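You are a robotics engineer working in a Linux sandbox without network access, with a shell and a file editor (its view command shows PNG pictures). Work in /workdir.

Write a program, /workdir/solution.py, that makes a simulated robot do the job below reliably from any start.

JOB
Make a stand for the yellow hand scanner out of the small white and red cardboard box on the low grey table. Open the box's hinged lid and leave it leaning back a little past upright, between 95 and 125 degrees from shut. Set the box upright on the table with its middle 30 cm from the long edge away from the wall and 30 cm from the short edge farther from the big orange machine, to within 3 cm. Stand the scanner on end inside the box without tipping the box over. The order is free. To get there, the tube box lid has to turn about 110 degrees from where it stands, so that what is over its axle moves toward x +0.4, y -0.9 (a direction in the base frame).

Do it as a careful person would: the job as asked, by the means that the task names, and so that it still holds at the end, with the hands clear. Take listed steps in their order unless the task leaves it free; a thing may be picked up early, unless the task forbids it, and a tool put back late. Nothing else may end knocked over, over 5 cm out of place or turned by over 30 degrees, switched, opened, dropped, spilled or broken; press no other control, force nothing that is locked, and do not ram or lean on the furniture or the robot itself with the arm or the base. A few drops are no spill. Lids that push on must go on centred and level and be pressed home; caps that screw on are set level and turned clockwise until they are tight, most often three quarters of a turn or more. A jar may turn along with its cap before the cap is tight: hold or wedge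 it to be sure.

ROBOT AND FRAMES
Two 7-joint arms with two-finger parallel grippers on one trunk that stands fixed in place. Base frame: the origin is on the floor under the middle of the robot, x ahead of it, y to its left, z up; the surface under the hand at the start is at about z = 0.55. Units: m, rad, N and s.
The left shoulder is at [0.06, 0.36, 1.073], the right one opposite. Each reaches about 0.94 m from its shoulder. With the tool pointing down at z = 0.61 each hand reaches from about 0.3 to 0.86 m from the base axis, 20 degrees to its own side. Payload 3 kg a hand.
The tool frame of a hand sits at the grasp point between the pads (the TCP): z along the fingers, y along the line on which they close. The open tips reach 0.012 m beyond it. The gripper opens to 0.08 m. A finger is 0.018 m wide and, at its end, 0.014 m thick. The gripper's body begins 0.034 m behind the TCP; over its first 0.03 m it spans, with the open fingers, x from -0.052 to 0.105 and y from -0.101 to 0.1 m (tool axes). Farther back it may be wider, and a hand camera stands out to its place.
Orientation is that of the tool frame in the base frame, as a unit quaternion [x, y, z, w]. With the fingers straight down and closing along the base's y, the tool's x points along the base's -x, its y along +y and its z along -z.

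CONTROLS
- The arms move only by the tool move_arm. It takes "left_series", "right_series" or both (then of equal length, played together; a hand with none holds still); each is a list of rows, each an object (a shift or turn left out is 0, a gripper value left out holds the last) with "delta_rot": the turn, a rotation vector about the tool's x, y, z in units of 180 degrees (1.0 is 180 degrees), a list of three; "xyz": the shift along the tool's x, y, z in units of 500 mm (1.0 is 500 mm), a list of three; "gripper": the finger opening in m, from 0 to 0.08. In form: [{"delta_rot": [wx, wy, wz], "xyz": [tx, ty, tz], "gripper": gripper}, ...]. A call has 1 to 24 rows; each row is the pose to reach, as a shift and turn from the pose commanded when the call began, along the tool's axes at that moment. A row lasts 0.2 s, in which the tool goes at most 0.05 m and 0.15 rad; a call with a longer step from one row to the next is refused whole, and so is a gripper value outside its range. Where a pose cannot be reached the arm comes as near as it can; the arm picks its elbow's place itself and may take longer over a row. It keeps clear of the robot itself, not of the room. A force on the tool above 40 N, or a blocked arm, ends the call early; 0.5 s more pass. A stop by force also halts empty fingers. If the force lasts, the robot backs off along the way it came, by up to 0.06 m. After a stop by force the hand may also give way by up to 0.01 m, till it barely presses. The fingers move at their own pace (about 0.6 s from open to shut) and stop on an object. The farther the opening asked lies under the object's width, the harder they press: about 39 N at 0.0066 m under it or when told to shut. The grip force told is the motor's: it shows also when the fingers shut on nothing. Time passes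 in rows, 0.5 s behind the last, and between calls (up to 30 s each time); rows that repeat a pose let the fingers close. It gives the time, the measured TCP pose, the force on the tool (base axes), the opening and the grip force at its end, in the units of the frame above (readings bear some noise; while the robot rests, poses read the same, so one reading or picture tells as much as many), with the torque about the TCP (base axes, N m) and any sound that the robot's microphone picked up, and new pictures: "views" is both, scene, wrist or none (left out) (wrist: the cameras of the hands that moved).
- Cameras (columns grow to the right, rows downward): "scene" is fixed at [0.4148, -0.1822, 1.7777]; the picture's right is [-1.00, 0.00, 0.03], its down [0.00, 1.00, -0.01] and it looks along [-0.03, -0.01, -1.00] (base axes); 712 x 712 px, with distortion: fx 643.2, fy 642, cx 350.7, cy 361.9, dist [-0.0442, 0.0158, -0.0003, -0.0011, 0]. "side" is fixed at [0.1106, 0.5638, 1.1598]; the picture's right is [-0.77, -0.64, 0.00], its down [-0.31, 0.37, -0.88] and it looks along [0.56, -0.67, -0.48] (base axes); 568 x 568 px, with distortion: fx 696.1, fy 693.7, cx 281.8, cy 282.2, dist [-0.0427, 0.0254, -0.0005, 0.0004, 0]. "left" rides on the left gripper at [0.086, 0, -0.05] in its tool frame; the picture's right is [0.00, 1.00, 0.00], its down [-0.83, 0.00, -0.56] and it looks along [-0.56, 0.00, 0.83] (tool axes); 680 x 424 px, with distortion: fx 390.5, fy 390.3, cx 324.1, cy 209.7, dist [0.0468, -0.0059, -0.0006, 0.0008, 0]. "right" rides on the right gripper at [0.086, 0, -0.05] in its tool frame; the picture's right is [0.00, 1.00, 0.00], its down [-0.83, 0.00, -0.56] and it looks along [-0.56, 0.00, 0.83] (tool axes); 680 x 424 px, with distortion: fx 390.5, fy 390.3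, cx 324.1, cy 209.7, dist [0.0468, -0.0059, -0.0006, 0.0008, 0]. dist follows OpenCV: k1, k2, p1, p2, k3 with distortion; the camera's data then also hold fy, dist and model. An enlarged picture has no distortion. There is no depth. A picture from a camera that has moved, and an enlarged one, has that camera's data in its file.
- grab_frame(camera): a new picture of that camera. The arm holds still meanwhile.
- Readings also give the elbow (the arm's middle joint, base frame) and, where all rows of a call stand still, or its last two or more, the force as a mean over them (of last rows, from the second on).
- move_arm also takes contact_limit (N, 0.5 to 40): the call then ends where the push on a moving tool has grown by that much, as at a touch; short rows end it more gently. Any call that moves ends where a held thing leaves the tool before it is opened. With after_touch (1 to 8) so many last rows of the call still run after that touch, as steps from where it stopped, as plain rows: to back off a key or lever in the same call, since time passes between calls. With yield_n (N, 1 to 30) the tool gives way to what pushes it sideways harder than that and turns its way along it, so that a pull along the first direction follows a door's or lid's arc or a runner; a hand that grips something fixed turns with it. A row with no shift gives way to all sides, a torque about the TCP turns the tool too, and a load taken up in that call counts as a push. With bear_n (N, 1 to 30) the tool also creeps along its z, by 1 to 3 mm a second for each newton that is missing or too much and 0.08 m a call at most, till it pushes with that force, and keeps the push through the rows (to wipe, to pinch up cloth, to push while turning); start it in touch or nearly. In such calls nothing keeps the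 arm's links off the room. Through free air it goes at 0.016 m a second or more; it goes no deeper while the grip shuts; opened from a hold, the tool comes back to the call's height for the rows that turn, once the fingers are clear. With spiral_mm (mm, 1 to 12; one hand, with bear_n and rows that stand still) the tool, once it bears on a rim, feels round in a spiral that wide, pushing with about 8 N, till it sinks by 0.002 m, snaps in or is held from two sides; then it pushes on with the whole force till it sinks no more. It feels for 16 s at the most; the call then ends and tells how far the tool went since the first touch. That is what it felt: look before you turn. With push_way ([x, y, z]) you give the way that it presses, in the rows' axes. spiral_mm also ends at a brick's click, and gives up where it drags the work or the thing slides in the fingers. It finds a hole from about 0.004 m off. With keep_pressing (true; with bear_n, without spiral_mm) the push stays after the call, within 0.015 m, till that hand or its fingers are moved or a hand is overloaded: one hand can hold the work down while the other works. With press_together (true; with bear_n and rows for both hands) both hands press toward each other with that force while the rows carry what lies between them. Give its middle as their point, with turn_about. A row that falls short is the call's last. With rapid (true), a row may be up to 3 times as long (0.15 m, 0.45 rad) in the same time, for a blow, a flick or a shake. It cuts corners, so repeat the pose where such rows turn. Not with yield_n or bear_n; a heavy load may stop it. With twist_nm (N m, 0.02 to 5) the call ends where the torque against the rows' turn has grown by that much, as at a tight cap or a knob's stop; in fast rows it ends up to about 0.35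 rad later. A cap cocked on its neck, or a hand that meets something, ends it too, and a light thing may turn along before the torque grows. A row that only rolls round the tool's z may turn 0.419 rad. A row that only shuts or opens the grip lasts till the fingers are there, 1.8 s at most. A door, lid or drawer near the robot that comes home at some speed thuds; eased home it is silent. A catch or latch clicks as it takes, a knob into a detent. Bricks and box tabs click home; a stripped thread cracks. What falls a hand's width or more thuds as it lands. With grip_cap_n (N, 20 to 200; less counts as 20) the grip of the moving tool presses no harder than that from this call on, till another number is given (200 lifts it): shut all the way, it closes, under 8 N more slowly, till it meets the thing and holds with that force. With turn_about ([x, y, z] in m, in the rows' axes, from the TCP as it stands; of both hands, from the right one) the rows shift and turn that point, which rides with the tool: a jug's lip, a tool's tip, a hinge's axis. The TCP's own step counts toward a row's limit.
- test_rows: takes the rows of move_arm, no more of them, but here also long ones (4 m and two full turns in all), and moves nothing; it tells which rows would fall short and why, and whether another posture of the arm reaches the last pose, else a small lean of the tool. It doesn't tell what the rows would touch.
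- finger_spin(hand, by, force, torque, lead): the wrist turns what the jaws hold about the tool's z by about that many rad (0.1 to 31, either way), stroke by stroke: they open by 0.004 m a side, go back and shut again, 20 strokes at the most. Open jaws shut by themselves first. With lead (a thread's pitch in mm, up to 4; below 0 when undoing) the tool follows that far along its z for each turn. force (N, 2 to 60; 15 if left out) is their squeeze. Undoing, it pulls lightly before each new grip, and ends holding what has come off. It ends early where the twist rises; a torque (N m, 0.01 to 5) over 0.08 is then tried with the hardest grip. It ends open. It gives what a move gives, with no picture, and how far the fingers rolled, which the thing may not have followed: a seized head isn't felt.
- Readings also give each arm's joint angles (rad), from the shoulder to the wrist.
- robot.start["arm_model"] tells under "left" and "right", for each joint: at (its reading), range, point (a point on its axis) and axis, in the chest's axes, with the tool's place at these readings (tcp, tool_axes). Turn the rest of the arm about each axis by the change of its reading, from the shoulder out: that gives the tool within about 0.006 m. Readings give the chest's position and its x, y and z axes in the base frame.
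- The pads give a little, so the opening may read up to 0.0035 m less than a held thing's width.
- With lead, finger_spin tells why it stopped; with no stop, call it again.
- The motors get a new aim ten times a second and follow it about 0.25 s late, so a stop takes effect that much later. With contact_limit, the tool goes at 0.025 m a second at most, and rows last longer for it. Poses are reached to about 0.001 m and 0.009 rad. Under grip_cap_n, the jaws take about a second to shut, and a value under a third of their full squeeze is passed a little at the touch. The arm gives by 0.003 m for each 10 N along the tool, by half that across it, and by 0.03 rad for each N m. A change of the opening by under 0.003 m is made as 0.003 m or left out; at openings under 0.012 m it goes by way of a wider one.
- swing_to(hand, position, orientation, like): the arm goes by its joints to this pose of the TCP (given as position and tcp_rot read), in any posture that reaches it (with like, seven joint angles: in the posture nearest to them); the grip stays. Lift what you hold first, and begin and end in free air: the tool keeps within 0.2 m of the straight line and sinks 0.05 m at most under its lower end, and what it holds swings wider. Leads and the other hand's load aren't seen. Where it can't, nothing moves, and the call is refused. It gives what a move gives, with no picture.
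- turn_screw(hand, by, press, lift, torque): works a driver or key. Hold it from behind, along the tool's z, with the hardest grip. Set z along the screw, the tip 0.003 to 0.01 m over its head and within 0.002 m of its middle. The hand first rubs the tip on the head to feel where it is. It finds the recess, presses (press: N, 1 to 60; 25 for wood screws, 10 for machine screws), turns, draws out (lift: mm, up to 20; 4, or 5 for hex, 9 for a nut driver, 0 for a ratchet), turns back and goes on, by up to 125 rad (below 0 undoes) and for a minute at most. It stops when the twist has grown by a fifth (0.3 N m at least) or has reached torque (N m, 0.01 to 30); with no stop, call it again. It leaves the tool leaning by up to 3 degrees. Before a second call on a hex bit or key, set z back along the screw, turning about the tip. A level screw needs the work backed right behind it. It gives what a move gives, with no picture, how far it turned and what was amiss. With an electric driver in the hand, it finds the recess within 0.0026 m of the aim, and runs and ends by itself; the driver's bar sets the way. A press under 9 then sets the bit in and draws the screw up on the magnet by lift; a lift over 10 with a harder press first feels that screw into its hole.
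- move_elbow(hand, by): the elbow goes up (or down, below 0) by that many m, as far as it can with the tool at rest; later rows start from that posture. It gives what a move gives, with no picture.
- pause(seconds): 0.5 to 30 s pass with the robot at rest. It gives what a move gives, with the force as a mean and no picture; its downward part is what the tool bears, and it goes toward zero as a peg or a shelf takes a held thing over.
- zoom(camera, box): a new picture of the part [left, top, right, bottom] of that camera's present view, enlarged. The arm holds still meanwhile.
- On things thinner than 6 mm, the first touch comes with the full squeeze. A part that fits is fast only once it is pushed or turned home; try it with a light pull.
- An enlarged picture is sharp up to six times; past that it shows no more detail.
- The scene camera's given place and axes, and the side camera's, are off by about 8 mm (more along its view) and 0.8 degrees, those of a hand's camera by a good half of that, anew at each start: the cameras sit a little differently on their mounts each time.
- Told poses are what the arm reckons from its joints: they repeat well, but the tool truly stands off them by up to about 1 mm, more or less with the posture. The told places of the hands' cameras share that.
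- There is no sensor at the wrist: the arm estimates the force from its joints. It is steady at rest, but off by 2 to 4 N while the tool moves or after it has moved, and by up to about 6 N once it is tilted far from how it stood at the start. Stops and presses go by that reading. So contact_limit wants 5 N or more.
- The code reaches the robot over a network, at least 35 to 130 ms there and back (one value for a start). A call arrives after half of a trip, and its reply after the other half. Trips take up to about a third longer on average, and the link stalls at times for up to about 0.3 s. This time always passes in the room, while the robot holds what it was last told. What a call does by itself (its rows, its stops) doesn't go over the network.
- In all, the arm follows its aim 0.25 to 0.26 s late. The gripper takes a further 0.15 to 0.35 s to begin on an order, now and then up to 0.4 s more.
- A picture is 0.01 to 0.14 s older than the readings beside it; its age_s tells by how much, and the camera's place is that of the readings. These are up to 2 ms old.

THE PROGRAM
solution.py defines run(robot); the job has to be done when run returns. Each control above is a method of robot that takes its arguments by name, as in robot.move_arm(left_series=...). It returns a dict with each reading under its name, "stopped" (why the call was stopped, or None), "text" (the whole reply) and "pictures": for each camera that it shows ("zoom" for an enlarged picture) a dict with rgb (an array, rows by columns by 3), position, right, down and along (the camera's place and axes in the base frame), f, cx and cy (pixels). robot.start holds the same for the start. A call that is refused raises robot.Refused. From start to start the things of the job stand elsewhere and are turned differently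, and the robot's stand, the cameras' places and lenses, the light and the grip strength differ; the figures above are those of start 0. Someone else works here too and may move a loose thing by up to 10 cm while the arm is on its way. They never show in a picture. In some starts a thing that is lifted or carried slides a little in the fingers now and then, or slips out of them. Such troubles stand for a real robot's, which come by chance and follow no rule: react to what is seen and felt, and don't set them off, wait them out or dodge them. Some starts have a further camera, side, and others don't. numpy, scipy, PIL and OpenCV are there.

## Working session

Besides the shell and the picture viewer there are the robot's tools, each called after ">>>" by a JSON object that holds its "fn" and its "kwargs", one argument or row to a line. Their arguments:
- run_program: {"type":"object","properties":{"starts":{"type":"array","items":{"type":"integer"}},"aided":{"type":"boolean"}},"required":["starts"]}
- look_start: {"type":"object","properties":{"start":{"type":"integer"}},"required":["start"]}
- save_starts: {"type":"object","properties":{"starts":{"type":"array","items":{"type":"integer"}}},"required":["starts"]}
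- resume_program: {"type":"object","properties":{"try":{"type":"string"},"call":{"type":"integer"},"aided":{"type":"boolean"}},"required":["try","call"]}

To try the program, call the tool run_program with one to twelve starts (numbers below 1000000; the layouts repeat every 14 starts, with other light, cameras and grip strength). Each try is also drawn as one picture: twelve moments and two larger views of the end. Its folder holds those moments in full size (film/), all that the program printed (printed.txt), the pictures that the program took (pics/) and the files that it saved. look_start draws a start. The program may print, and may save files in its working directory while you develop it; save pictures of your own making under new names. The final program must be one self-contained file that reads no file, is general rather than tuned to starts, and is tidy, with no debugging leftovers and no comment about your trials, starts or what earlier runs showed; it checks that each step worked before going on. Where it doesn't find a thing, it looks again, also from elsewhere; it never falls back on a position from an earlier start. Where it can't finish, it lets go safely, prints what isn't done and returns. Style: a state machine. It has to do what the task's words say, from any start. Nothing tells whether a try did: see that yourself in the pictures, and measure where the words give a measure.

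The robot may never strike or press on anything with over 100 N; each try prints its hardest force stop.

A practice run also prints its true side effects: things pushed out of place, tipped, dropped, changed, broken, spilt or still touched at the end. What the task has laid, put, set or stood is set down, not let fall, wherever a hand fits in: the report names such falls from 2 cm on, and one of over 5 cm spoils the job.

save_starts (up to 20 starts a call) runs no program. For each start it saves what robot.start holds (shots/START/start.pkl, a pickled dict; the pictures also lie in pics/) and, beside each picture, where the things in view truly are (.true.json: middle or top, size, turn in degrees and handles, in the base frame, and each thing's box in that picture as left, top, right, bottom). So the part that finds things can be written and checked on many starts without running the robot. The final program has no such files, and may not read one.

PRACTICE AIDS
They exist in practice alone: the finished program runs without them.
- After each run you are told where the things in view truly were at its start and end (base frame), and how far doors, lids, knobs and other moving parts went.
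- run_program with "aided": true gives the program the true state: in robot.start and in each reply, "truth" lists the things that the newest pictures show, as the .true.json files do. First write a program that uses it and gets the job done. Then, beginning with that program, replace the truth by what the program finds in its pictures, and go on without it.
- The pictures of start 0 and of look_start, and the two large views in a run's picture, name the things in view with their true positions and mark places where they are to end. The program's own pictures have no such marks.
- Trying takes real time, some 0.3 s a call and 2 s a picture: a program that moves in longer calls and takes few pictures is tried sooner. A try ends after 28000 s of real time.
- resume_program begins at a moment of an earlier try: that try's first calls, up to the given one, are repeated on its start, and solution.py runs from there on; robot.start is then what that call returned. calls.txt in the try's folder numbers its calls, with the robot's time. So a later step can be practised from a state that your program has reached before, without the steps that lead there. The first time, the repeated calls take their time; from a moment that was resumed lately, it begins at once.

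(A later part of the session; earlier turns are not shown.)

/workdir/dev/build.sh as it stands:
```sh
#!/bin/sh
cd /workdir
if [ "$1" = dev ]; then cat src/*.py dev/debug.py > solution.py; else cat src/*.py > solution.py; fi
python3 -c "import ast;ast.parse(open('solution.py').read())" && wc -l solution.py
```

```bash
cd /workdir && sh dev/build.sh && cp solution.py dev/final_v3.py && awk 'length>100{print FILENAME": "FNR}' solution.py; python3 -m pyflakes solution.py 2>/dev/null; grep -n "open(\|pickle\|truth\|development\|start [0-9]" solution.py; grep -n "print(" solution.py; sed -n '/^def between/,/^# ----/p' solution.py
```

```text
1735 solution.py
265:def draw_print(n=500):
280:PRINT = draw_print()
1205:                print(f"Setback in {state.name}: {trouble}")
1703:        print("Done: the scanner stands in the open box, and the box is at its place.")
1730:            print(f"Not done: {part.value}.")
def between(way, count):
    """That many postures spread along the way, from its first to its last."""
    marks = np.linspace(0, len(way) - 1, count)
    return np.column_stack([np.interp(marks, np.arange(len(way)), joint) for joint in way.T])


def is_clear(chain, way, obstacles, load):
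    """Does the way keep 2 cm from each obstacle, or as far as its ends do?"""
    balls = chain.balls(between(way, 49), np.vstack([HAND_BALLS, FINGER_BALLS, load]))
    room = np.array([clearance(balls, [obstacle]).min(1) for obstacle in obstacles])
    return np.all(room.min(1) > np.minimum(room[:, [0, -1]].min(1), 0.02) - 0.004)


def clear_ways(chain, start, end, obstacles, load=NO_BALLS):
    """Clear ways by the joints, each over one posture in between; the more direct ones first."""
    for spread in np.linspace(0, 0.7, 200):
        via = np.clip((start + end) / 2 + spread * chain.random.normal(size=7),
                      chain.low + 0.1, chain.high - 0.1)
        way = np.array([start, via, end])
        if is_clear(chain, way, obstacles, load):
            yield way


def free_way(chain, start, end, obstacles):
    """The postures that take the empty hand to the end, or None."""
    way = next(clear_ways(chain, start, end, obstacles), None)
    if way is None:
        return None
    return [posture for a, b in zip(way, way[1:])
            for posture in np.linspace(a, b, int(np.abs(b - a).max() / 0.8) + 2)[1:]]


def carrying_way(chain, start, end, obstacles, load, table, box):
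    """The postures that take the load to the end in short, slow steps, or None.

    In case it slips out of the fingers, it keeps low, off the table's edges and beside the box.
    """
    direct = np.array([start, end])
    weights = np.array([600, 600, 600, 600, 100, 100, 100])  # The first joints move it farthest.
    length = np.sqrt(weights @ (end - start) ** 2)
    if length < 9 and is_clear(chain, direct, obstacles, load):
        return [end]
    steps = 2 + int(length / 6)
    on_tool = np.vstack([HAND_BALLS, FINGER_BALLS, load])
    blend = between(np.eye(steps + 1), 3 * steps + 1)
    nudges = 1e-4 * np.vstack([np.zeros(7), np.eye(7)])

    def harm(postures):
        balls = chain.balls(postures, on_tool)
        middle = balls[:, -len(load):, :3].mean(1)
        beside = np.linalg.norm((middle - box.foot.p)[:, :2], axis=1)
        return (np.sum((np.maximum(0.04 - clearance(balls, obstacles), 0) / 0.005) ** 2, axis=1)
                + (np.maximum(0.15 - inland(table, middle), 0) / 0.03) ** 2
                + (np.maximum(0.13 - beside, 0) / 0.02) ** 2
                + ((middle[:, 2] - TABLE_Z) / 0.05) ** 2)

    def whole(vias):
        return np.vstack([start, vias.reshape(-1, 7), end])

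    def cost_and_slope(vias):
        way = whole(vias)
        harms = harm(((blend @ way)[:, None] + nudges).reshape(-1, 7)).reshape(-1, 8)
        slope = blend.T @ (harms[:, 1:] - harms[:, :1]) / 1e-4
        return (harms[:, 0].sum() + np.sum(weights * np.diff(way, axis=0) ** 2),
                (slope[1:-1] - 2 * weights * np.diff(way, 2, axis=0)).ravel())

    limits = list(zip(chain.low + 0.1, chain.high - 0.1)) * (steps - 1)
    guesses = [between(way, steps + 1)[1:-1].ravel()
               for way in (direct, *islice(clear_ways(chain, start, end, obstacles, load), 2))]
    bent = [minimize(cost_and_slope, guess, jac=True, bounds=limits, options={"maxfun": 100}).x
            for guess in guesses]
    clear = [vias for vias in bent + guesses if is_clear(chain, whole(vias), obstacles, load)]
    if not clear:
        return None
    return list(whole(min(clear, key=lambda vias: cost_and_slope(vias)[0]))[1:])


# --------------------------------------------------------------------------
```

>>> {"fn": "run_program", "kwargs": {
  "starts": [84,85,86,87,88,89,90,91,92,93,94,95]
}}

```text
start 84: the program ran to its end; ended at 567 s after 433 calls; force stops 0; side effects: none; picture: runs/031_start84/film.png
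truly, at the start (base frame, m): tube box lid middle [0.446, -0.139, 0.646], turned to -0.0 degrees (shut 0.0, open 150.0); tube box middle [0.447, -0.14, 0.597], turned -156.0 degrees; low table top [0.6, -0.28, 0.55], turned -180.0 degrees; hand scanner middle [0.526, 0.036, 0.568], turned -79.0 degrees; scanner button middle [0.527, 0.031, 0.582], slid to -0.0 (shut 0.0, open 0.003); banded blank bundle middle [0.781, -0.539, 1.03], turned -88.0 degrees; banded blank bundle middle [0.789, -0.537, 0.966], turned -87.0 degrees; banded blank bundle middle [0.785, -0.533, 1.094], turned -87.0 degrees; banded blank bundle middle [0.42, -0.505, 0.587], turned -102.0 degrees; banded blank bundle middle [0.789, -0.563, 0.902], turned -94.0 degrees; banded blank bundle middle [0.788, -0.557, 0.838], turned -92.0 degrees
truly, at the end (base frame, m): tube box lid middle [0.585, -0.219, 0.697], turned to 108.6 degrees (shut 0.0, open 150.0); tube box middle [0.601, -0.148, 0.597], turned 167.0 degrees; low table top [0.6, -0.28, 0.55], turned -180.0 degrees; hand scanner middle [0.6, -0.142, 0.632], turned 76.0 degrees; tubebox top [0.601, -0.148, 0.553], turned 167.0 degrees; banded blank bundle middle [0.781, -0.539, 1.03], turned -88.0 degrees; banded blank bundle middle [0.789, -0.537, 0.966], turned -87.0 degrees; banded blank bundle middle [0.785, -0.533, 1.094], turned -87.0 degrees; banded blank bundle middle [0.789, -0.563, 0.902], turned -94.0 degrees; banded blank bundle middle [0.42, -0.505, 0.587], turned -102.0 degrees; banded blank bundle middle [0.788, -0.557, 0.838], turned -92.0 degrees; banded blank bundle middle [0.78, -0.567, 0.774], turned -90.0 degrees
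truly, parts that move: tube box lid turns from 0 (shut) to 150 (open) degrees: -0 at the start, -0 to 108.9 on the way, 108.6 at the end; scanner button slides from 0 (shut) to 3 (open) mm: -0 at the start, -0 to 0.5 on the way, -0 at the end
Setback in PICK_SCANNER: the scanner has been moved
Setback in STAND_SCANNER: the arm was stopped on its way
Setback in STAND_SCANNER: the arm was stopped on its way
Setback in STAND_SCANNER: the arm was stopped on its way
Done: the scanner stands in the open box, and the box is at its place.

start 85: the program ran to its end; ended at 194 s after 118 calls; force stops 0; side effects: none; picture: runs/031_start85/film.png
truly, at the start (base frame, m): tube box lid middle [0.492, 0.085, 0.646], turned to -0.0 degrees (shut 0.0, open 150.0); tube box middle [0.492, 0.087, 0.597], turned -10.0 degrees; low table top [0.6, -0.18, 0.55], turned 180.0 degrees; hand scanner middle [0.669, 0.171, 0.568], turned 74.0 degrees; scanner button middle [0.67, 0.176, 0.582], slid to -0.0 (shut 0.0, open 0.003); banded blank bundle middle [0.789, -0.438, 0.966], turned -87.0 degrees; banded blank bundle middle [0.781, -0.44, 1.03], turned -88.0 degrees; banded blank bundle middle [0.788, -0.463, 0.902], turned -94.0 degrees; banded blank bundle middle [0.784, -0.433, 1.094], turned -87.0 degrees; banded blank bundle middle [0.788, -0.458, 0.838], turned -92.0 degrees; banded blank bundle middle [0.78, -0.467, 0.774], turned -90.0 degrees; banded blank bundle middle [0.42, -0.405, 0.587], turned -102.0 degrees
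truly, at the end (base frame, m): tube box lid middle [0.57, -0.115, 0.697], turned to 109.7 degrees (shut 0.0, open 150.0); tube box middle [0.603, -0.049, 0.597], turned 153.0 degrees; low table top [0.6, -0.18, 0.55], turned 180.0 degrees; hand scanner middle [0.611, -0.037, 0.632], turned 64.0 degrees; tubebox top [0.603, -0.049, 0.553], turned 153.0 degrees; banded blank bundle middle [0.781, -0.44, 1.03], turned -88.0 degrees; tube filler air valve middle [0.28, -0.865, 0.934], turned to 90.0 degrees (shut 0.0, open 90.0); banded blank bundle middle [0.789, -0.438, 0.966], turned -87.0 degrees; banded blank bundle middle [0.784, -0.433, 1.094], turned -87.0 degrees; banded blank bundle middle [0.788, -0.463, 0.902], turned -94.0 degrees; banded blank bundle middle [0.4, -0.825, 0.745], turned -176.0 degrees; banded blank bundle middle [0.788, -0.458, 0.838], turned -92.0 degrees; banded blank bundle middle [0.42, -0.405, 0.587], turned -102.0 degrees; banded blank bundle middle [0.78, -0.467, 0.774], turned -90.0 degrees
truly, parts that move: tube box lid turns from 0 (shut) to 150 (open) degrees: -0 at the start, -0 to 109.7 on the way, 109.7 at the end; scanner button slides from 0 (shut) to 3 (open) mm: -0 at the start, -0 to -0 on the way, -0 at the end; tube filler air valve turns from 0 (shut) to 90 (open) degrees: 90 at the start, 90 to 90 on the way, 90 at the end
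Setback in OPEN_LID: the box has been moved
Done: the scanner stands in the open box, and the box is at its place.

start 86: the program ran to its end; ended at 311 s after 192 calls; force stops 0; side effects: none; picture: runs/031_start86/film.png
truly, at the start (base frame, m): tube box lid middle [0.505, -0.034, 0.646], turned to -0.0 degrees (shut 0.0, open 150.0); tube box middle [0.504, -0.033, 0.597], turned 55.0 degrees; low table top [0.65, -0.18, 0.55], turned -180.0 degrees; hand scanner middle [0.61, 0.177, 0.568], turned -9.0 degrees; banded blank bundle middle [0.839, -0.437, 0.966], turned -87.0 degrees; banded blank bundle middle [0.831, -0.439, 1.03], turned -88.0 degrees; banded blank bundle middle [0.839, -0.463, 0.902], turned -94.0 degrees; banded blank bundle middle [0.47, -0.405, 0.587], turned -102.0 degrees; banded blank bundle middle [0.835, -0.433, 1.094], turned -87.0 degrees; scanner button middle [0.615, 0.176, 0.582], slid to -0.0 (shut 0.0, open 0.003); banded blank bundle middle [0.838, -0.457, 0.838], turned -92.0 degrees; banded blank bundle middle [0.83, -0.467, 0.774], turned -90.0 degrees
truly, at the end (base frame, m): tube box lid middle [0.649, 0.022, 0.697], turned to 109.3 degrees (shut 0.0, open 150.0); tube box middle [0.646, -0.051, 0.597], turned -2.0 degrees; low table top [0.65, -0.18, 0.55], turned -180.0 degrees; hand scanner middle [0.642, -0.052, 0.632], turned -119.0 degrees; tubebox top [0.646, -0.051, 0.553], turned -2.0 degrees; tube filler air valve middle [0.33, -0.865, 0.934], turned to 90.0 degrees (shut 0.0, open 90.0); banded blank bundle middle [0.45, -0.825, 0.745], turned -176.0 degrees; banded blank bundle middle [0.47, -0.405, 0.587], turned -102.0 degrees; banded blank bundle middle [0.831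, -0.439, 1.03], turned -88.0 degrees; banded blank bundle middle [0.839, -0.437, 0.966], turned -87.0 degrees; banded blank bundle middle [0.835, -0.433, 1.094], turned -87.0 degrees
truly, parts that move: tube box lid turns from 0 (shut) to 150 (open) degrees: -0 at the start, -0 to 109.3 on the way, 109.3 at the end; scanner button slides from 0 (shut) to 3 (open) mm: -0 at the start, -0 to -0 on the way, -0 at the end; tube filler air valve turns from 0 (shut) to 90 (open) degrees: 90 at the start, 90 to 90 on the way, 90 at the end
Setback in PICK_SCANNER: the scanner has been moved
Done: the scanner stands in the open box, and the box is at its place.

start 87: the program ran to its end; ended at 243 s after 142 calls; force stops 0; side effects: none; picture: runs/031_start87/film.png
truly, at the start (base frame, m): tube box lid middle [0.592, 0.062, 0.646], turned to -0.0 degrees (shut 0.0, open 150.0); tube box middle [0.593, 0.062, 0.597], turned -119.0 degrees; low table top [0.6, -0.23, 0.55], turned 180.0 degrees; hand scanner middle [0.348, -0.114, 0.568], turned 112.0 degrees; banded blank bundle middle [0.789, -0.488, 0.966], turned -87.0 degrees; banded blank bundle middle [0.781, -0.49, 1.03], turned -88.0 degrees; banded blank bundle middle [0.788, -0.513, 0.902], turned -94.0 degrees; scanner button middle [0.346, -0.109, 0.582], slid to -0.0 (shut 0.0, open 0.003); banded blank bundle middle [0.788, -0.508, 0.838], turned -92.0 degrees; banded blank bundle middle [0.784, -0.483, 1.094], turned -87.0 degrees; banded blank bundle middle [0.42, -0.455, 0.587], turned -102.0 degrees; banded blank bundle middle [0.78, -0.517, 0.774], turned -90.0 degrees; banded blank bundle middle [0.79, -0.508, 0.71], turned -90.0 degrees
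truly, at the end (base frame, m): tube box lid middle [0.59, -0.17, 0.698], turned to 105.2 degrees (shut 0.0, open 150.0); tube box middle [0.603, -0.102, 0.597], turned 169.0 degrees; low table top [0.6, -0.23, 0.55], turned 180.0 degrees; hand scanner middle [0.605, -0.089, 0.632], turned 80.0 degrees; tubebox top [0.603, -0.102, 0.553], turned 169.0 degrees; banded blank bundle middle [0.781, -0.49, 1.03], turned -88.0 degrees; banded blank bundle middle [0.789, -0.488, 0.966], turned -87.0 degrees; banded blank bundle middle [0.784, -0.483, 1.094], turned -87.0 degrees; banded blank bundle middle [0.788, -0.513, 0.902], turned -94.0 degrees; banded blank bundle middle [0.42, -0.455, 0.587], turned -102.0 degrees; banded blank bundle middle [0.788, -0.508, 0.838], turned -92.0 degrees; tube filler air valve middle [0.28, -0.915, 0.934], turned to 90.0 degrees (shut 0.0, open 90.0); banded blank bundle middle [0.78, -0.517, 0.774], turned -90.0 degrees
truly, parts that move: tube box lid turns from 0 (shut) to 150 (open) degrees: -0 at the start, -0 to 105.2 on the way, 105.2 at the end; scanner button slides from 0 (shut) to 3 (open) mm: -0 at the start, -0 to -0 on the way, -0 at the end; tube filler air valve turns from 0 (shut) to 90 (open) degrees: 90 at the start, 90 to 90 on the way, 90 at the end
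Setback in OPEN_LID: the box has been moved
Done: the scanner stands in the open box, and the box is at its place.

start 88: the program ran to its end; ended at 233 s after 141 calls; force stops 0; side effects: none; picture: runs/031_start88/film.png
truly, at the start (base frame, m): tube box lid middle [0.641, -0.252, 0.646], turned to -0.0 degrees (shut 0.0, open 150.0); tube box middle [0.642, -0.253, 0.597], turned -130.0 degrees; low table top [0.55, -0.28, 0.55], turned -180.0 degrees; hand scanner middle [0.378, 0.068, 0.568], turned 47.0 degrees; banded blank bundle middle [0.739, -0.563, 0.902], turned -94.0 degrees; banded blank bundle middle [0.738, -0.557, 0.838], turned -92.0 degrees; banded blank bundle middle [0.739, -0.537, 0.966], turned -87.0 degrees; banded blank bundle middle [0.73, -0.567, 0.774], turned -90.0 degrees; banded blank bundle middle [0.731, -0.539, 1.03], turned -88.0 degrees; banded blank bundle middle [0.37, -0.505, 0.587], turned -102.0 degrees; banded blank bundle middle [0.74, -0.558, 0.71], turned -90.0 degrees; banded blank bundle middle [0.735, -0.533, 1.094], turned -87.0 degrees; banded blank bundle middle [0.729, -0.56, 0.646], turned -93.0 degrees; banded blank bundle middle [0.734, -0.573, 0.582], turned -88.0 degrees; scanner button middle [0.381, 0.072, 0.582], slid to -0.0 (shut 0.0, open 0.003)
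truly, at the end (base frame, m): tube box lid middle [0.583, -0.083, 0.696], turned to 110.6 degrees (shut 0.0, open 150.0); tube box middle [0.55, -0.15, 0.597], turned -27.0 degrees; low table top [0.55, -0.28, 0.55], turned -180.0 degrees; hand scanner middle [0.543, -0.161, 0.632], turned -116.0 degrees; tubebox top [0.55, -0.15, 0.553], turned -27.0 degrees; banded blank bundle middle [0.731, -0.539, 1.03], turned -88.0 degrees; banded blank bundle middle [0.739, -0.537, 0.966], turned -87.0 degrees; banded blank bundle middle [0.735, -0.533, 1.094], turned -87.0 degrees; banded blank bundle middle [0.739, -0.563, 0.902], turned -94.0 degrees; banded blank bundle middle [0.738, -0.557, 0.838], turned -92.0 degrees; banded blank bundle middle [0.73, -0.567, 0.774], turned -90.0 degrees; banded blank bundle middle [0.37, -0.505, 0.587], turned -102.0 degrees
truly, parts that move: tube box lid turns from 0 (shut) to 150 (open) degrees: -0 at the start, -0 to 110.6 on the way, 110.6 at the end; scanner button slides from 0 (shut) to 3 (open) mm: -0 at the start, -0 to -0 on the way, -0 at the end
Setback in OPEN_LID: the box has been moved
Done: the scanner stands in the open box, and the box is at its place.

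start 89: the program ran to its end; ended at 215 s after 131 calls; force stops 0; side effects: none; picture: runs/031_start89/film.png
truly, at the start (base frame, m): tube box lid middle [0.577, -0.217, 0.646], turned to -0.0 degrees (shut 0.0, open 150.0); tube box middle [0.579, -0.216, 0.597], turned -75.0 degrees; low table top [0.65, -0.23, 0.55], turned 180.0 degrees; hand scanner middle [0.475, 0.123, 0.568], turned 72.0 degrees; banded blank bundle middle [0.839, -0.488, 0.966], turned -87.0 degrees; banded blank bundle middle [0.831, -0.49, 1.03], turned -88.0 degrees; banded blank bundle middle [0.838, -0.513, 0.902], turned -94.0 degrees; scanner button middle [0.477, 0.128, 0.582], slid to -0.0 (shut 0.0, open 0.003); banded blank bundle middle [0.838, -0.508, 0.838], turned -92.0 degrees; banded blank bundle middle [0.834, -0.483, 1.094], turned -87.0 degrees; banded blank bundle middle [0.83, -0.517, 0.774], turned -90.0 degrees; banded blank bundle middle [0.47, -0.455, 0.587], turned -102.0 degrees; banded blank bundle middle [0.84, -0.508, 0.71], turned -90.0 degrees; banded blank bundle middle [0.829, -0.511, 0.646], turned -93.0 degrees
truly, at the end (base frame, m): tube box lid middle [0.657, -0.033, 0.698], turned to 105.2 degrees (shut 0.0, open 150.0); tube box middle [0.649, -0.102, 0.597], turned -7.0 degrees; low table top [0.65, -0.23, 0.55], turned 180.0 degrees; hand scanner middle [0.649, -0.105, 0.632], turned -97.0 degrees; tubebox top [0.649, -0.102, 0.553], turned -7.0 degrees; banded blank bundle middle [0.47, -0.455, 0.587], turned -102.0 degrees; banded blank bundle middle [0.831, -0.49, 1.03], turned -88.0 degrees; banded blank bundle middle [0.839, -0.488, 0.966], turned -87.0 degrees; banded blank bundle middle [0.834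, -0.483, 1.094], turned -87.0 degrees; banded blank bundle middle [0.838, -0.513, 0.902], turned -94.0 degrees
truly, parts that move: tube box lid turns from 0 (shut) to 150 (open) degrees: -0 at the start, -0 to 105.2 on the way, 105.2 at the end; scanner button slides from 0 (shut) to 3 (open) mm: -0 at the start, -0 to -0 on the way, -0 at the end
Setback in OPEN_LID: the box has been moved
Done: the scanner stands in the open box, and the box is at its place.

start 90: the program ran to its end; ended at 192 s after 120 calls; force stops 0; side effects: none; picture: runs/031_start90/film.png
truly, at the start (base frame, m): tube box lid middle [0.609, -0.228, 0.646], turned to -0.0 degrees (shut 0.0, open 150.0); tube box middle [0.609, -0.227, 0.597], turned -16.0 degrees; low table top [0.6, -0.18, 0.55], turned -180.0 degrees; hand scanner middle [0.418, 0.028, 0.568], turned -105.0 degrees; banded blank bundle middle [0.781, -0.439, 1.03], turned -88.0 degrees; banded blank bundle middle [0.789, -0.437, 0.966], turned -87.0 degrees; banded blank bundle middle [0.789, -0.463, 0.902], turned -94.0 degrees; banded blank bundle middle [0.785, -0.433, 1.094], turned -87.0 degrees; banded blank bundle middle [0.788, -0.457, 0.838], turned -92.0 degrees; scanner button middle [0.417, 0.023, 0.582], slid to -0.0 (shut 0.0, open 0.003); banded blank bundle middle [0.78, -0.467, 0.774], turned -90.0 degrees; banded blank bundle middle [0.42, -0.405, 0.587], turned -102.0 degrees; banded blank bundle middle [0.79, -0.458, 0.71], turned -90.0 degrees; banded blank bundle middle [0.4, -0.825, 0.745], turned -176.0 degrees
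truly, at the end (base frame, m): tube box lid middle [0.627, 0.018, 0.697], turned to 110.4 degrees (shut 0.0, open 150.0); tube box middle [0.601, -0.052, 0.597], turned -20.0 degrees; low table top [0.6, -0.18, 0.55], turned -180.0 degrees; hand scanner middle [0.597, -0.064, 0.632], turned -109.0 degrees; tubebox top [0.601, -0.052, 0.553], turned -20.0 degrees; banded blank bundle middle [0.781, -0.439, 1.03], turned -88.0 degrees; tube filler air valve middle [0.28, -0.865, 0.934], turned to 90.0 degrees (shut 0.0, open 90.0); banded blank bundle middle [0.789, -0.437, 0.966], turned -87.0 degrees; banded blank bundle middle [0.785, -0.433, 1.094], turned -87.0 degrees; banded blank bundle middle [0.789, -0.463, 0.902], turned -94.0 degrees; banded blank bundle middle [0.4, -0.825, 0.745], turned -176.0 degrees; banded blank bundle middle [0.788, -0.457, 0.838], turned -92.0 degrees; banded blank bundle middle [0.42, -0.405, 0.587], turned -102.0 degrees; banded blank bundle middle [0.78, -0.467, 0.774], turned -90.0 degrees
truly, parts that move: tube box lid turns from 0 (shut) to 150 (open) degrees: -0 at the start, -0 to 110.4 on the way, 110.4 at the end; scanner button slides from 0 (shut) to 3 (open) mm: -0 at the start, -0 to -0 on the way, -0 at the end; tube filler air valve turns from 0 (shut) to 90 (open) degrees: 90 at the start, 90 to 90 on the way, 90 at the end
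Done: the scanner stands in the open box, and the box is at its place.

start 91: the program ran to its end; ended at 203 s after 133 calls; force stops 0; side effects: none; picture: runs/031_start91/film.png
truly, at the start (base frame, m): tube box lid middle [0.387, -0.028, 0.646], turned to -0.0 degrees (shut 0.0, open 150.0); tube box middle [0.387, -0.029, 0.597], turned 178.0 degrees; low table top [0.6, -0.18, 0.55], turned 180.0 degrees; hand scanner middle [0.53, 0.138, 0.568], turned 75.0 degrees; banded blank bundle middle [0.42, -0.405, 0.587], turned -102.0 degrees; banded blank bundle middle [0.789, -0.438, 0.966], turned -87.0 degrees; banded blank bundle middle [0.788, -0.458, 0.838], turned -92.0 degrees; banded blank bundle middle [0.788, -0.463, 0.902], turned -94.0 degrees; banded blank bundle middle [0.781, -0.44, 1.03], turned -88.0 degrees; banded blank bundle middle [0.78, -0.467, 0.774], turned -90.0 degrees; banded blank bundle middle [0.784, -0.433, 1.094], turned -87.0 degrees; banded blank bundle middle [0.79, -0.458, 0.71], turned -90.0 degrees; scanner button middle [0.531, 0.143, 0.582], slid to -0.0 (shut 0.0, open 0.003); banded blank bundle middle [0.779, -0.461, 0.646], turned -93.0 degrees
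truly, at the end (base frame, m): tube box lid middle [0.615, -0.124, 0.697], turned to 108.1 degrees (shut 0.0, open 150.0); tube box middle [0.599, -0.053, 0.597], turned -167.0 degrees; low table top [0.6, -0.18, 0.55], turned 180.0 degrees; hand scanner middle [0.593, -0.033, 0.632], turned 101.0 degrees; tubebox top [0.599, -0.053, 0.553], turned -167.0 degrees; banded blank bundle middle [0.781, -0.44, 1.03], turned -88.0 degrees; tube filler air valve middle [0.28, -0.865, 0.934], turned to 90.0 degrees (shut 0.0, open 90.0); banded blank bundle middle [0.789, -0.438, 0.966], turned -87.0 degrees; banded blank bundle middle [0.784, -0.433, 1.094], turned -87.0 degrees; banded blank bundle middle [0.788, -0.463, 0.902], turned -94.0 degrees; banded blank bundle middle [0.4, -0.825, 0.745], turned -176.0 degrees; banded blank bundle middle [0.788, -0.458, 0.838], turned -92.0 degrees; banded blank bundle middle [0.42, -0.405, 0.587], turned -102.0 degrees; banded blank bundle middle [0.78, -0.467, 0.774], turned -90.0 degrees
truly, parts that move: tube box lid turns from 0 (shut) to 150 (open) degrees: -0 at the start, -0 to 108.1 on the way, 108.1 at the end; scanner button slides from 0 (shut) to 3 (open) mm: -0 at the start, -0 to -0 on the way, -0 at the end; tube filler air valve turns from 0 (shut) to 90 (open) degrees: 90 at the start, 90 to 90 on the way, 90 at the end
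Done: the scanner stands in the open box, and the box is at its place.

start 92: the program ran to its end; ended at 361 s after 222 calls; force stops 0; side effects: none; picture: runs/031_start92/film.png
truly, at the start (base frame, m): tube box lid middle [0.368, -0.222, 0.646], turned to -0.0 degrees (shut 0.0, open 150.0); tube box middle [0.367, -0.222, 0.597], turned 101.0 degrees; low table top [0.6, -0.23, 0.55], turned -180.0 degrees; hand scanner middle [0.433, 0.137, 0.568], turned 172.0 degrees; banded blank bundle middle [0.781, -0.489, 1.03], turned -88.0 degrees; banded blank bundle middle [0.789, -0.487, 0.966], turned -87.0 degrees; banded blank bundle middle [0.789, -0.513, 0.902], turned -94.0 degrees; banded blank bundle middle [0.785, -0.483, 1.094], turned -87.0 degrees; scanner button middle [0.428, 0.138, 0.582], slid to -0.0 (shut 0.0, open 0.003); banded blank bundle middle [0.788, -0.507, 0.838], turned -92.0 degrees; banded blank bundle middle [0.78, -0.517, 0.774], turned -90.0 degrees; banded blank bundle middle [0.42, -0.455, 0.587], turned -102.0 degrees; banded blank bundle middle [0.79, -0.508, 0.71], turned -90.0 degrees
truly, at the end (base frame, m): tube box lid middle [0.567, -0.18, 0.697], turned to 109.8 degrees (shut 0.0, open 150.0); tube box middle [0.601, -0.115, 0.597], turned 152.0 degrees; low table top [0.6, -0.23, 0.55], turned -180.0 degrees; hand scanner middle [0.603, -0.105, 0.632], turned 160.0 degrees; tubebox top [0.601, -0.115, 0.553], turned 152.0 degrees; banded blank bundle middle [0.781, -0.489, 1.03], turned -88.0 degrees; banded blank bundle middle [0.789, -0.487, 0.966], turned -87.0 degrees; banded blank bundle middle [0.785, -0.483, 1.094], turned -87.0 degrees; banded blank bundle middle [0.789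, -0.513, 0.902], turned -94.0 degrees; banded blank bundle middle [0.42, -0.455, 0.587], turned -102.0 degrees; banded blank bundle middle [0.788, -0.507, 0.838], turned -92.0 degrees; tube filler air valve middle [0.28, -0.915, 0.934], turned to 90.0 degrees (shut 0.0, open 90.0); banded blank bundle middle [0.78, -0.517, 0.774], turned -90.0 degrees
truly, parts that move: tube box lid turns from 0 (shut) to 150 (open) degrees: -0 at the start, -0 to 110 on the way, 109.8 at the end; scanner button slides from 0 (shut) to 3 (open) mm: -0 at the start, -0 to -0 on the way, -0 at the end; tube filler air valve turns from 0 (shut) to 90 (open) degrees: 90 at the start, 90 to 90 on the way, 90 at the end
Setback in DRAG_BOX: the box has been moved
Setback in PICK_SCANNER: the scanner did not come up
Setback in STAND_SCANNER: the box has been moved
Done: the scanner stands in the open box, and the box is at its place.

start 93: the program ran to its end; ended at 172 s after 110 calls; force stops 0; side effects: none; picture: runs/031_start93/film.png
truly, at the start (base frame, m): tube box lid middle [0.427, -0.171, 0.646], turned to -0.0 degrees (shut 0.0, open 150.0); tube box middle [0.427, -0.169, 0.597], turned -8.0 degrees; low table top [0.6, -0.23, 0.55], turned 180.0 degrees; hand scanner middle [0.362, 0.041, 0.568], turned 7.0 degrees; banded blank bundle middle [0.789, -0.488, 0.966], turned -87.0 degrees; banded blank bundle middle [0.781, -0.49, 1.03], turned -88.0 degrees; banded blank bundle middle [0.788, -0.513, 0.902], turned -94.0 degrees; banded blank bundle middle [0.788, -0.508, 0.838], turned -92.0 degrees; banded blank bundle middle [0.42, -0.455, 0.587], turned -102.0 degrees; banded blank bundle middle [0.784, -0.483, 1.094], turned -87.0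 degrees; banded blank bundle middle [0.78, -0.517, 0.774], turned -90.0 degrees; scanner button middle [0.367, 0.041, 0.582], slid to -0.0 (shut 0.0, open 0.003); banded blank bundle middle [0.79, -0.508, 0.71], turned -90.0 degrees; banded blank bundle middle [0.779, -0.511, 0.646], turned -93.0 degrees
truly, at the end (base frame, m): tube box lid middle [0.626, -0.034, 0.697], turned to 108.0 degrees (shut 0.0, open 150.0); tube box middle [0.597, -0.1, 0.597], turned -24.0 degrees; low table top [0.6, -0.23, 0.55], turned 180.0 degrees; hand scanner middle [0.589, -0.118, 0.632], turned -114.0 degrees; tubebox top [0.597, -0.1, 0.553], turned -24.0 degrees; banded blank bundle middle [0.781, -0.49, 1.03], turned -88.0 degrees; banded blank bundle middle [0.789, -0.488, 0.966], turned -87.0 degrees; banded blank bundle middle [0.784, -0.483, 1.094], turned -87.0 degrees; banded blank bundle middle [0.788, -0.513, 0.902], turned -94.0 degrees; banded blank bundle middle [0.42, -0.455, 0.587], turned -102.0 degrees; banded blank bundle middle [0.788, -0.508, 0.838], turned -92.0 degrees; banded blank bundle middle [0.78, -0.517, 0.774], turned -90.0 degrees
truly, parts that move: tube box lid turns from 0 (shut) to 150 (open) degrees: -0 at the start, -0 to 108 on the way, 108 at the end; scanner button slides from 0 (shut) to 3 (open) mm: -0 at the start, -0 to -0 on the way, -0 at the end
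Done: the scanner stands in the open box, and the box is at its place.

start 94: the program ran to its end; ended at 166 s after 100 calls; force stops 0; side effects: none; picture: runs/031_start94/film.png
truly, at the start (base frame, m): tube box lid middle [0.678, -0.038, 0.646], turned to -0.0 degrees (shut 0.0, open 150.0); tube box middle [0.678, -0.039, 0.597], turned -176.0 degrees; low table top [0.6, -0.28, 0.55], turned 180.0 degrees; hand scanner middle [0.446, 0.013, 0.568], turned -141.0 degrees; banded blank bundle middle [0.789, -0.538, 0.966], turned -87.0 degrees; banded blank bundle middle [0.781, -0.54, 1.03], turned -88.0 degrees; banded blank bundle middle [0.788, -0.563, 0.902], turned -94.0 degrees; banded blank bundle middle [0.788, -0.558, 0.838], turned -92.0 degrees; banded blank bundle middle [0.42, -0.505, 0.587], turned -102.0 degrees; scanner button middle [0.442, 0.01, 0.582], slid to -0.0 (shut 0.0, open 0.003); banded blank bundle middle [0.784, -0.533, 1.094], turned -87.0 degrees; banded blank bundle middle [0.78, -0.567, 0.774], turned -90.0 degrees
truly, at the end (base frame, m): tube box lid middle [0.582, -0.225, 0.696], turned to 111.0 degrees (shut 0.0, open 150.0); tube box middle [0.6, -0.152, 0.597], turned 166.0 degrees; low table top [0.6, -0.28, 0.55], turned 180.0 degrees; hand scanner middle [0.601, -0.152, 0.632], turned 76.0 degrees; tubebox top [0.6, -0.152, 0.553], turned 166.0 degrees; banded blank bundle middle [0.781, -0.54, 1.03], turned -88.0 degrees; banded blank bundle middle [0.789, -0.538, 0.966], turned -87.0 degrees; banded blank bundle middle [0.784, -0.533, 1.094], turned -87.0 degrees; banded blank bundle middle [0.788, -0.563, 0.902], turned -94.0 degrees; banded blank bundle middle [0.42,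 -0.505, 0.587], turned -102.0 degrees; banded blank bundle middle [0.788, -0.558, 0.838], turned -92.0 degrees; banded blank bundle middle [0.78, -0.567, 0.774], turned -90.0 degrees
truly, parts that move: tube box lid turns from 0 (shut) to 150 (open) degrees: -0 at the start, -0 to 111 on the way, 111 at the end; scanner button slides from 0 (shut) to 3 (open) mm: -0 at the start, -0 to -0 on the way, -0 at the end
Done: the scanner stands in the open box, and the box is at its place.

start 95: the program ran to its end; ended at 164 s after 108 calls; force stops 0; side effects: none; picture: runs/031_start95/film.png
truly, at the start (base frame, m): tube box lid middle [0.408, -0.039, 0.646], turned to -0.0 degrees (shut 0.0, open 150.0); tube box middle [0.407, -0.04, 0.597], turned 137.0 degrees; low table top [0.6, -0.23, 0.55], turned 180.0 degrees; hand scanner middle [0.669, 0.11, 0.568], turned 116.0 degrees; banded blank bundle middle [0.789, -0.488, 0.966], turned -87.0 degrees; banded blank bundle middle [0.781, -0.49, 1.03], turned -88.0 degrees; banded blank bundle middle [0.784, -0.483, 1.094], turned -87.0 degrees; banded blank bundle middle [0.788, -0.513, 0.902], turned -94.0 degrees; banded blank bundle middle [0.788, -0.508, 0.838], turned -92.0 degrees; scanner button middle [0.667, 0.114, 0.582], slid to -0.0 (shut 0.0, open 0.003); banded blank bundle middle [0.78, -0.517, 0.774], turned -90.0 degrees; banded blank bundle middle [0.79, -0.508, 0.71], turned -90.0 degrees; banded blank bundle middle [0.42, -0.455, 0.587], turned -102.0 degrees; banded blank bundle middle [0.779, -0.511, 0.646], turned -93.0 degrees
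truly, at the end (base frame, m): tube box lid middle [0.591, -0.175, 0.697], turned to 109.5 degrees (shut 0.0, open 150.0); tube box middle [0.604, -0.103, 0.597], turned 170.0 degrees; low table top [0.6, -0.23, 0.55], turned 180.0 degrees; hand scanner middle [0.607, -0.084, 0.632], turned 78.0 degrees; tubebox top [0.604, -0.103, 0.553], turned 170.0 degrees; banded blank bundle middle [0.781, -0.49, 1.03], turned -88.0 degrees; banded blank bundle middle [0.789, -0.488, 0.966], turned -87.0 degrees; banded blank bundle middle [0.784, -0.483, 1.094], turned -87.0 degrees; banded blank bundle middle [0.788, -0.513, 0.902], turned -94.0 degrees; banded blank bundle middle [0.42, -0.455, 0.587], turned -102.0 degrees; banded blank bundle middle [0.788, -0.508, 0.838], turned -92.0 degrees; tube filler air valve middle [0.28, -0.915, 0.934], turned to 90.0 degrees (shut 0.0, open 90.0); banded blank bundle middle [0.78, -0.517, 0.774], turned -90.0 degrees
truly, parts that move: tube box lid turns from 0 (shut) to 150 (open) degrees: -0 at the start, -0 to 109.5 on the way, 109.5 at the end; scanner button slides from 0 (shut) to 3 (open) mm: -0 at the start, -0 to -0 on the way, -0 at the end; tube filler air valve turns from 0 (shut) to 90 (open) degrees: 90 at the start, 90 to 90 on the way, 90 at the end
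Done: the scanner stands in the open box, and the box is at its place.
```

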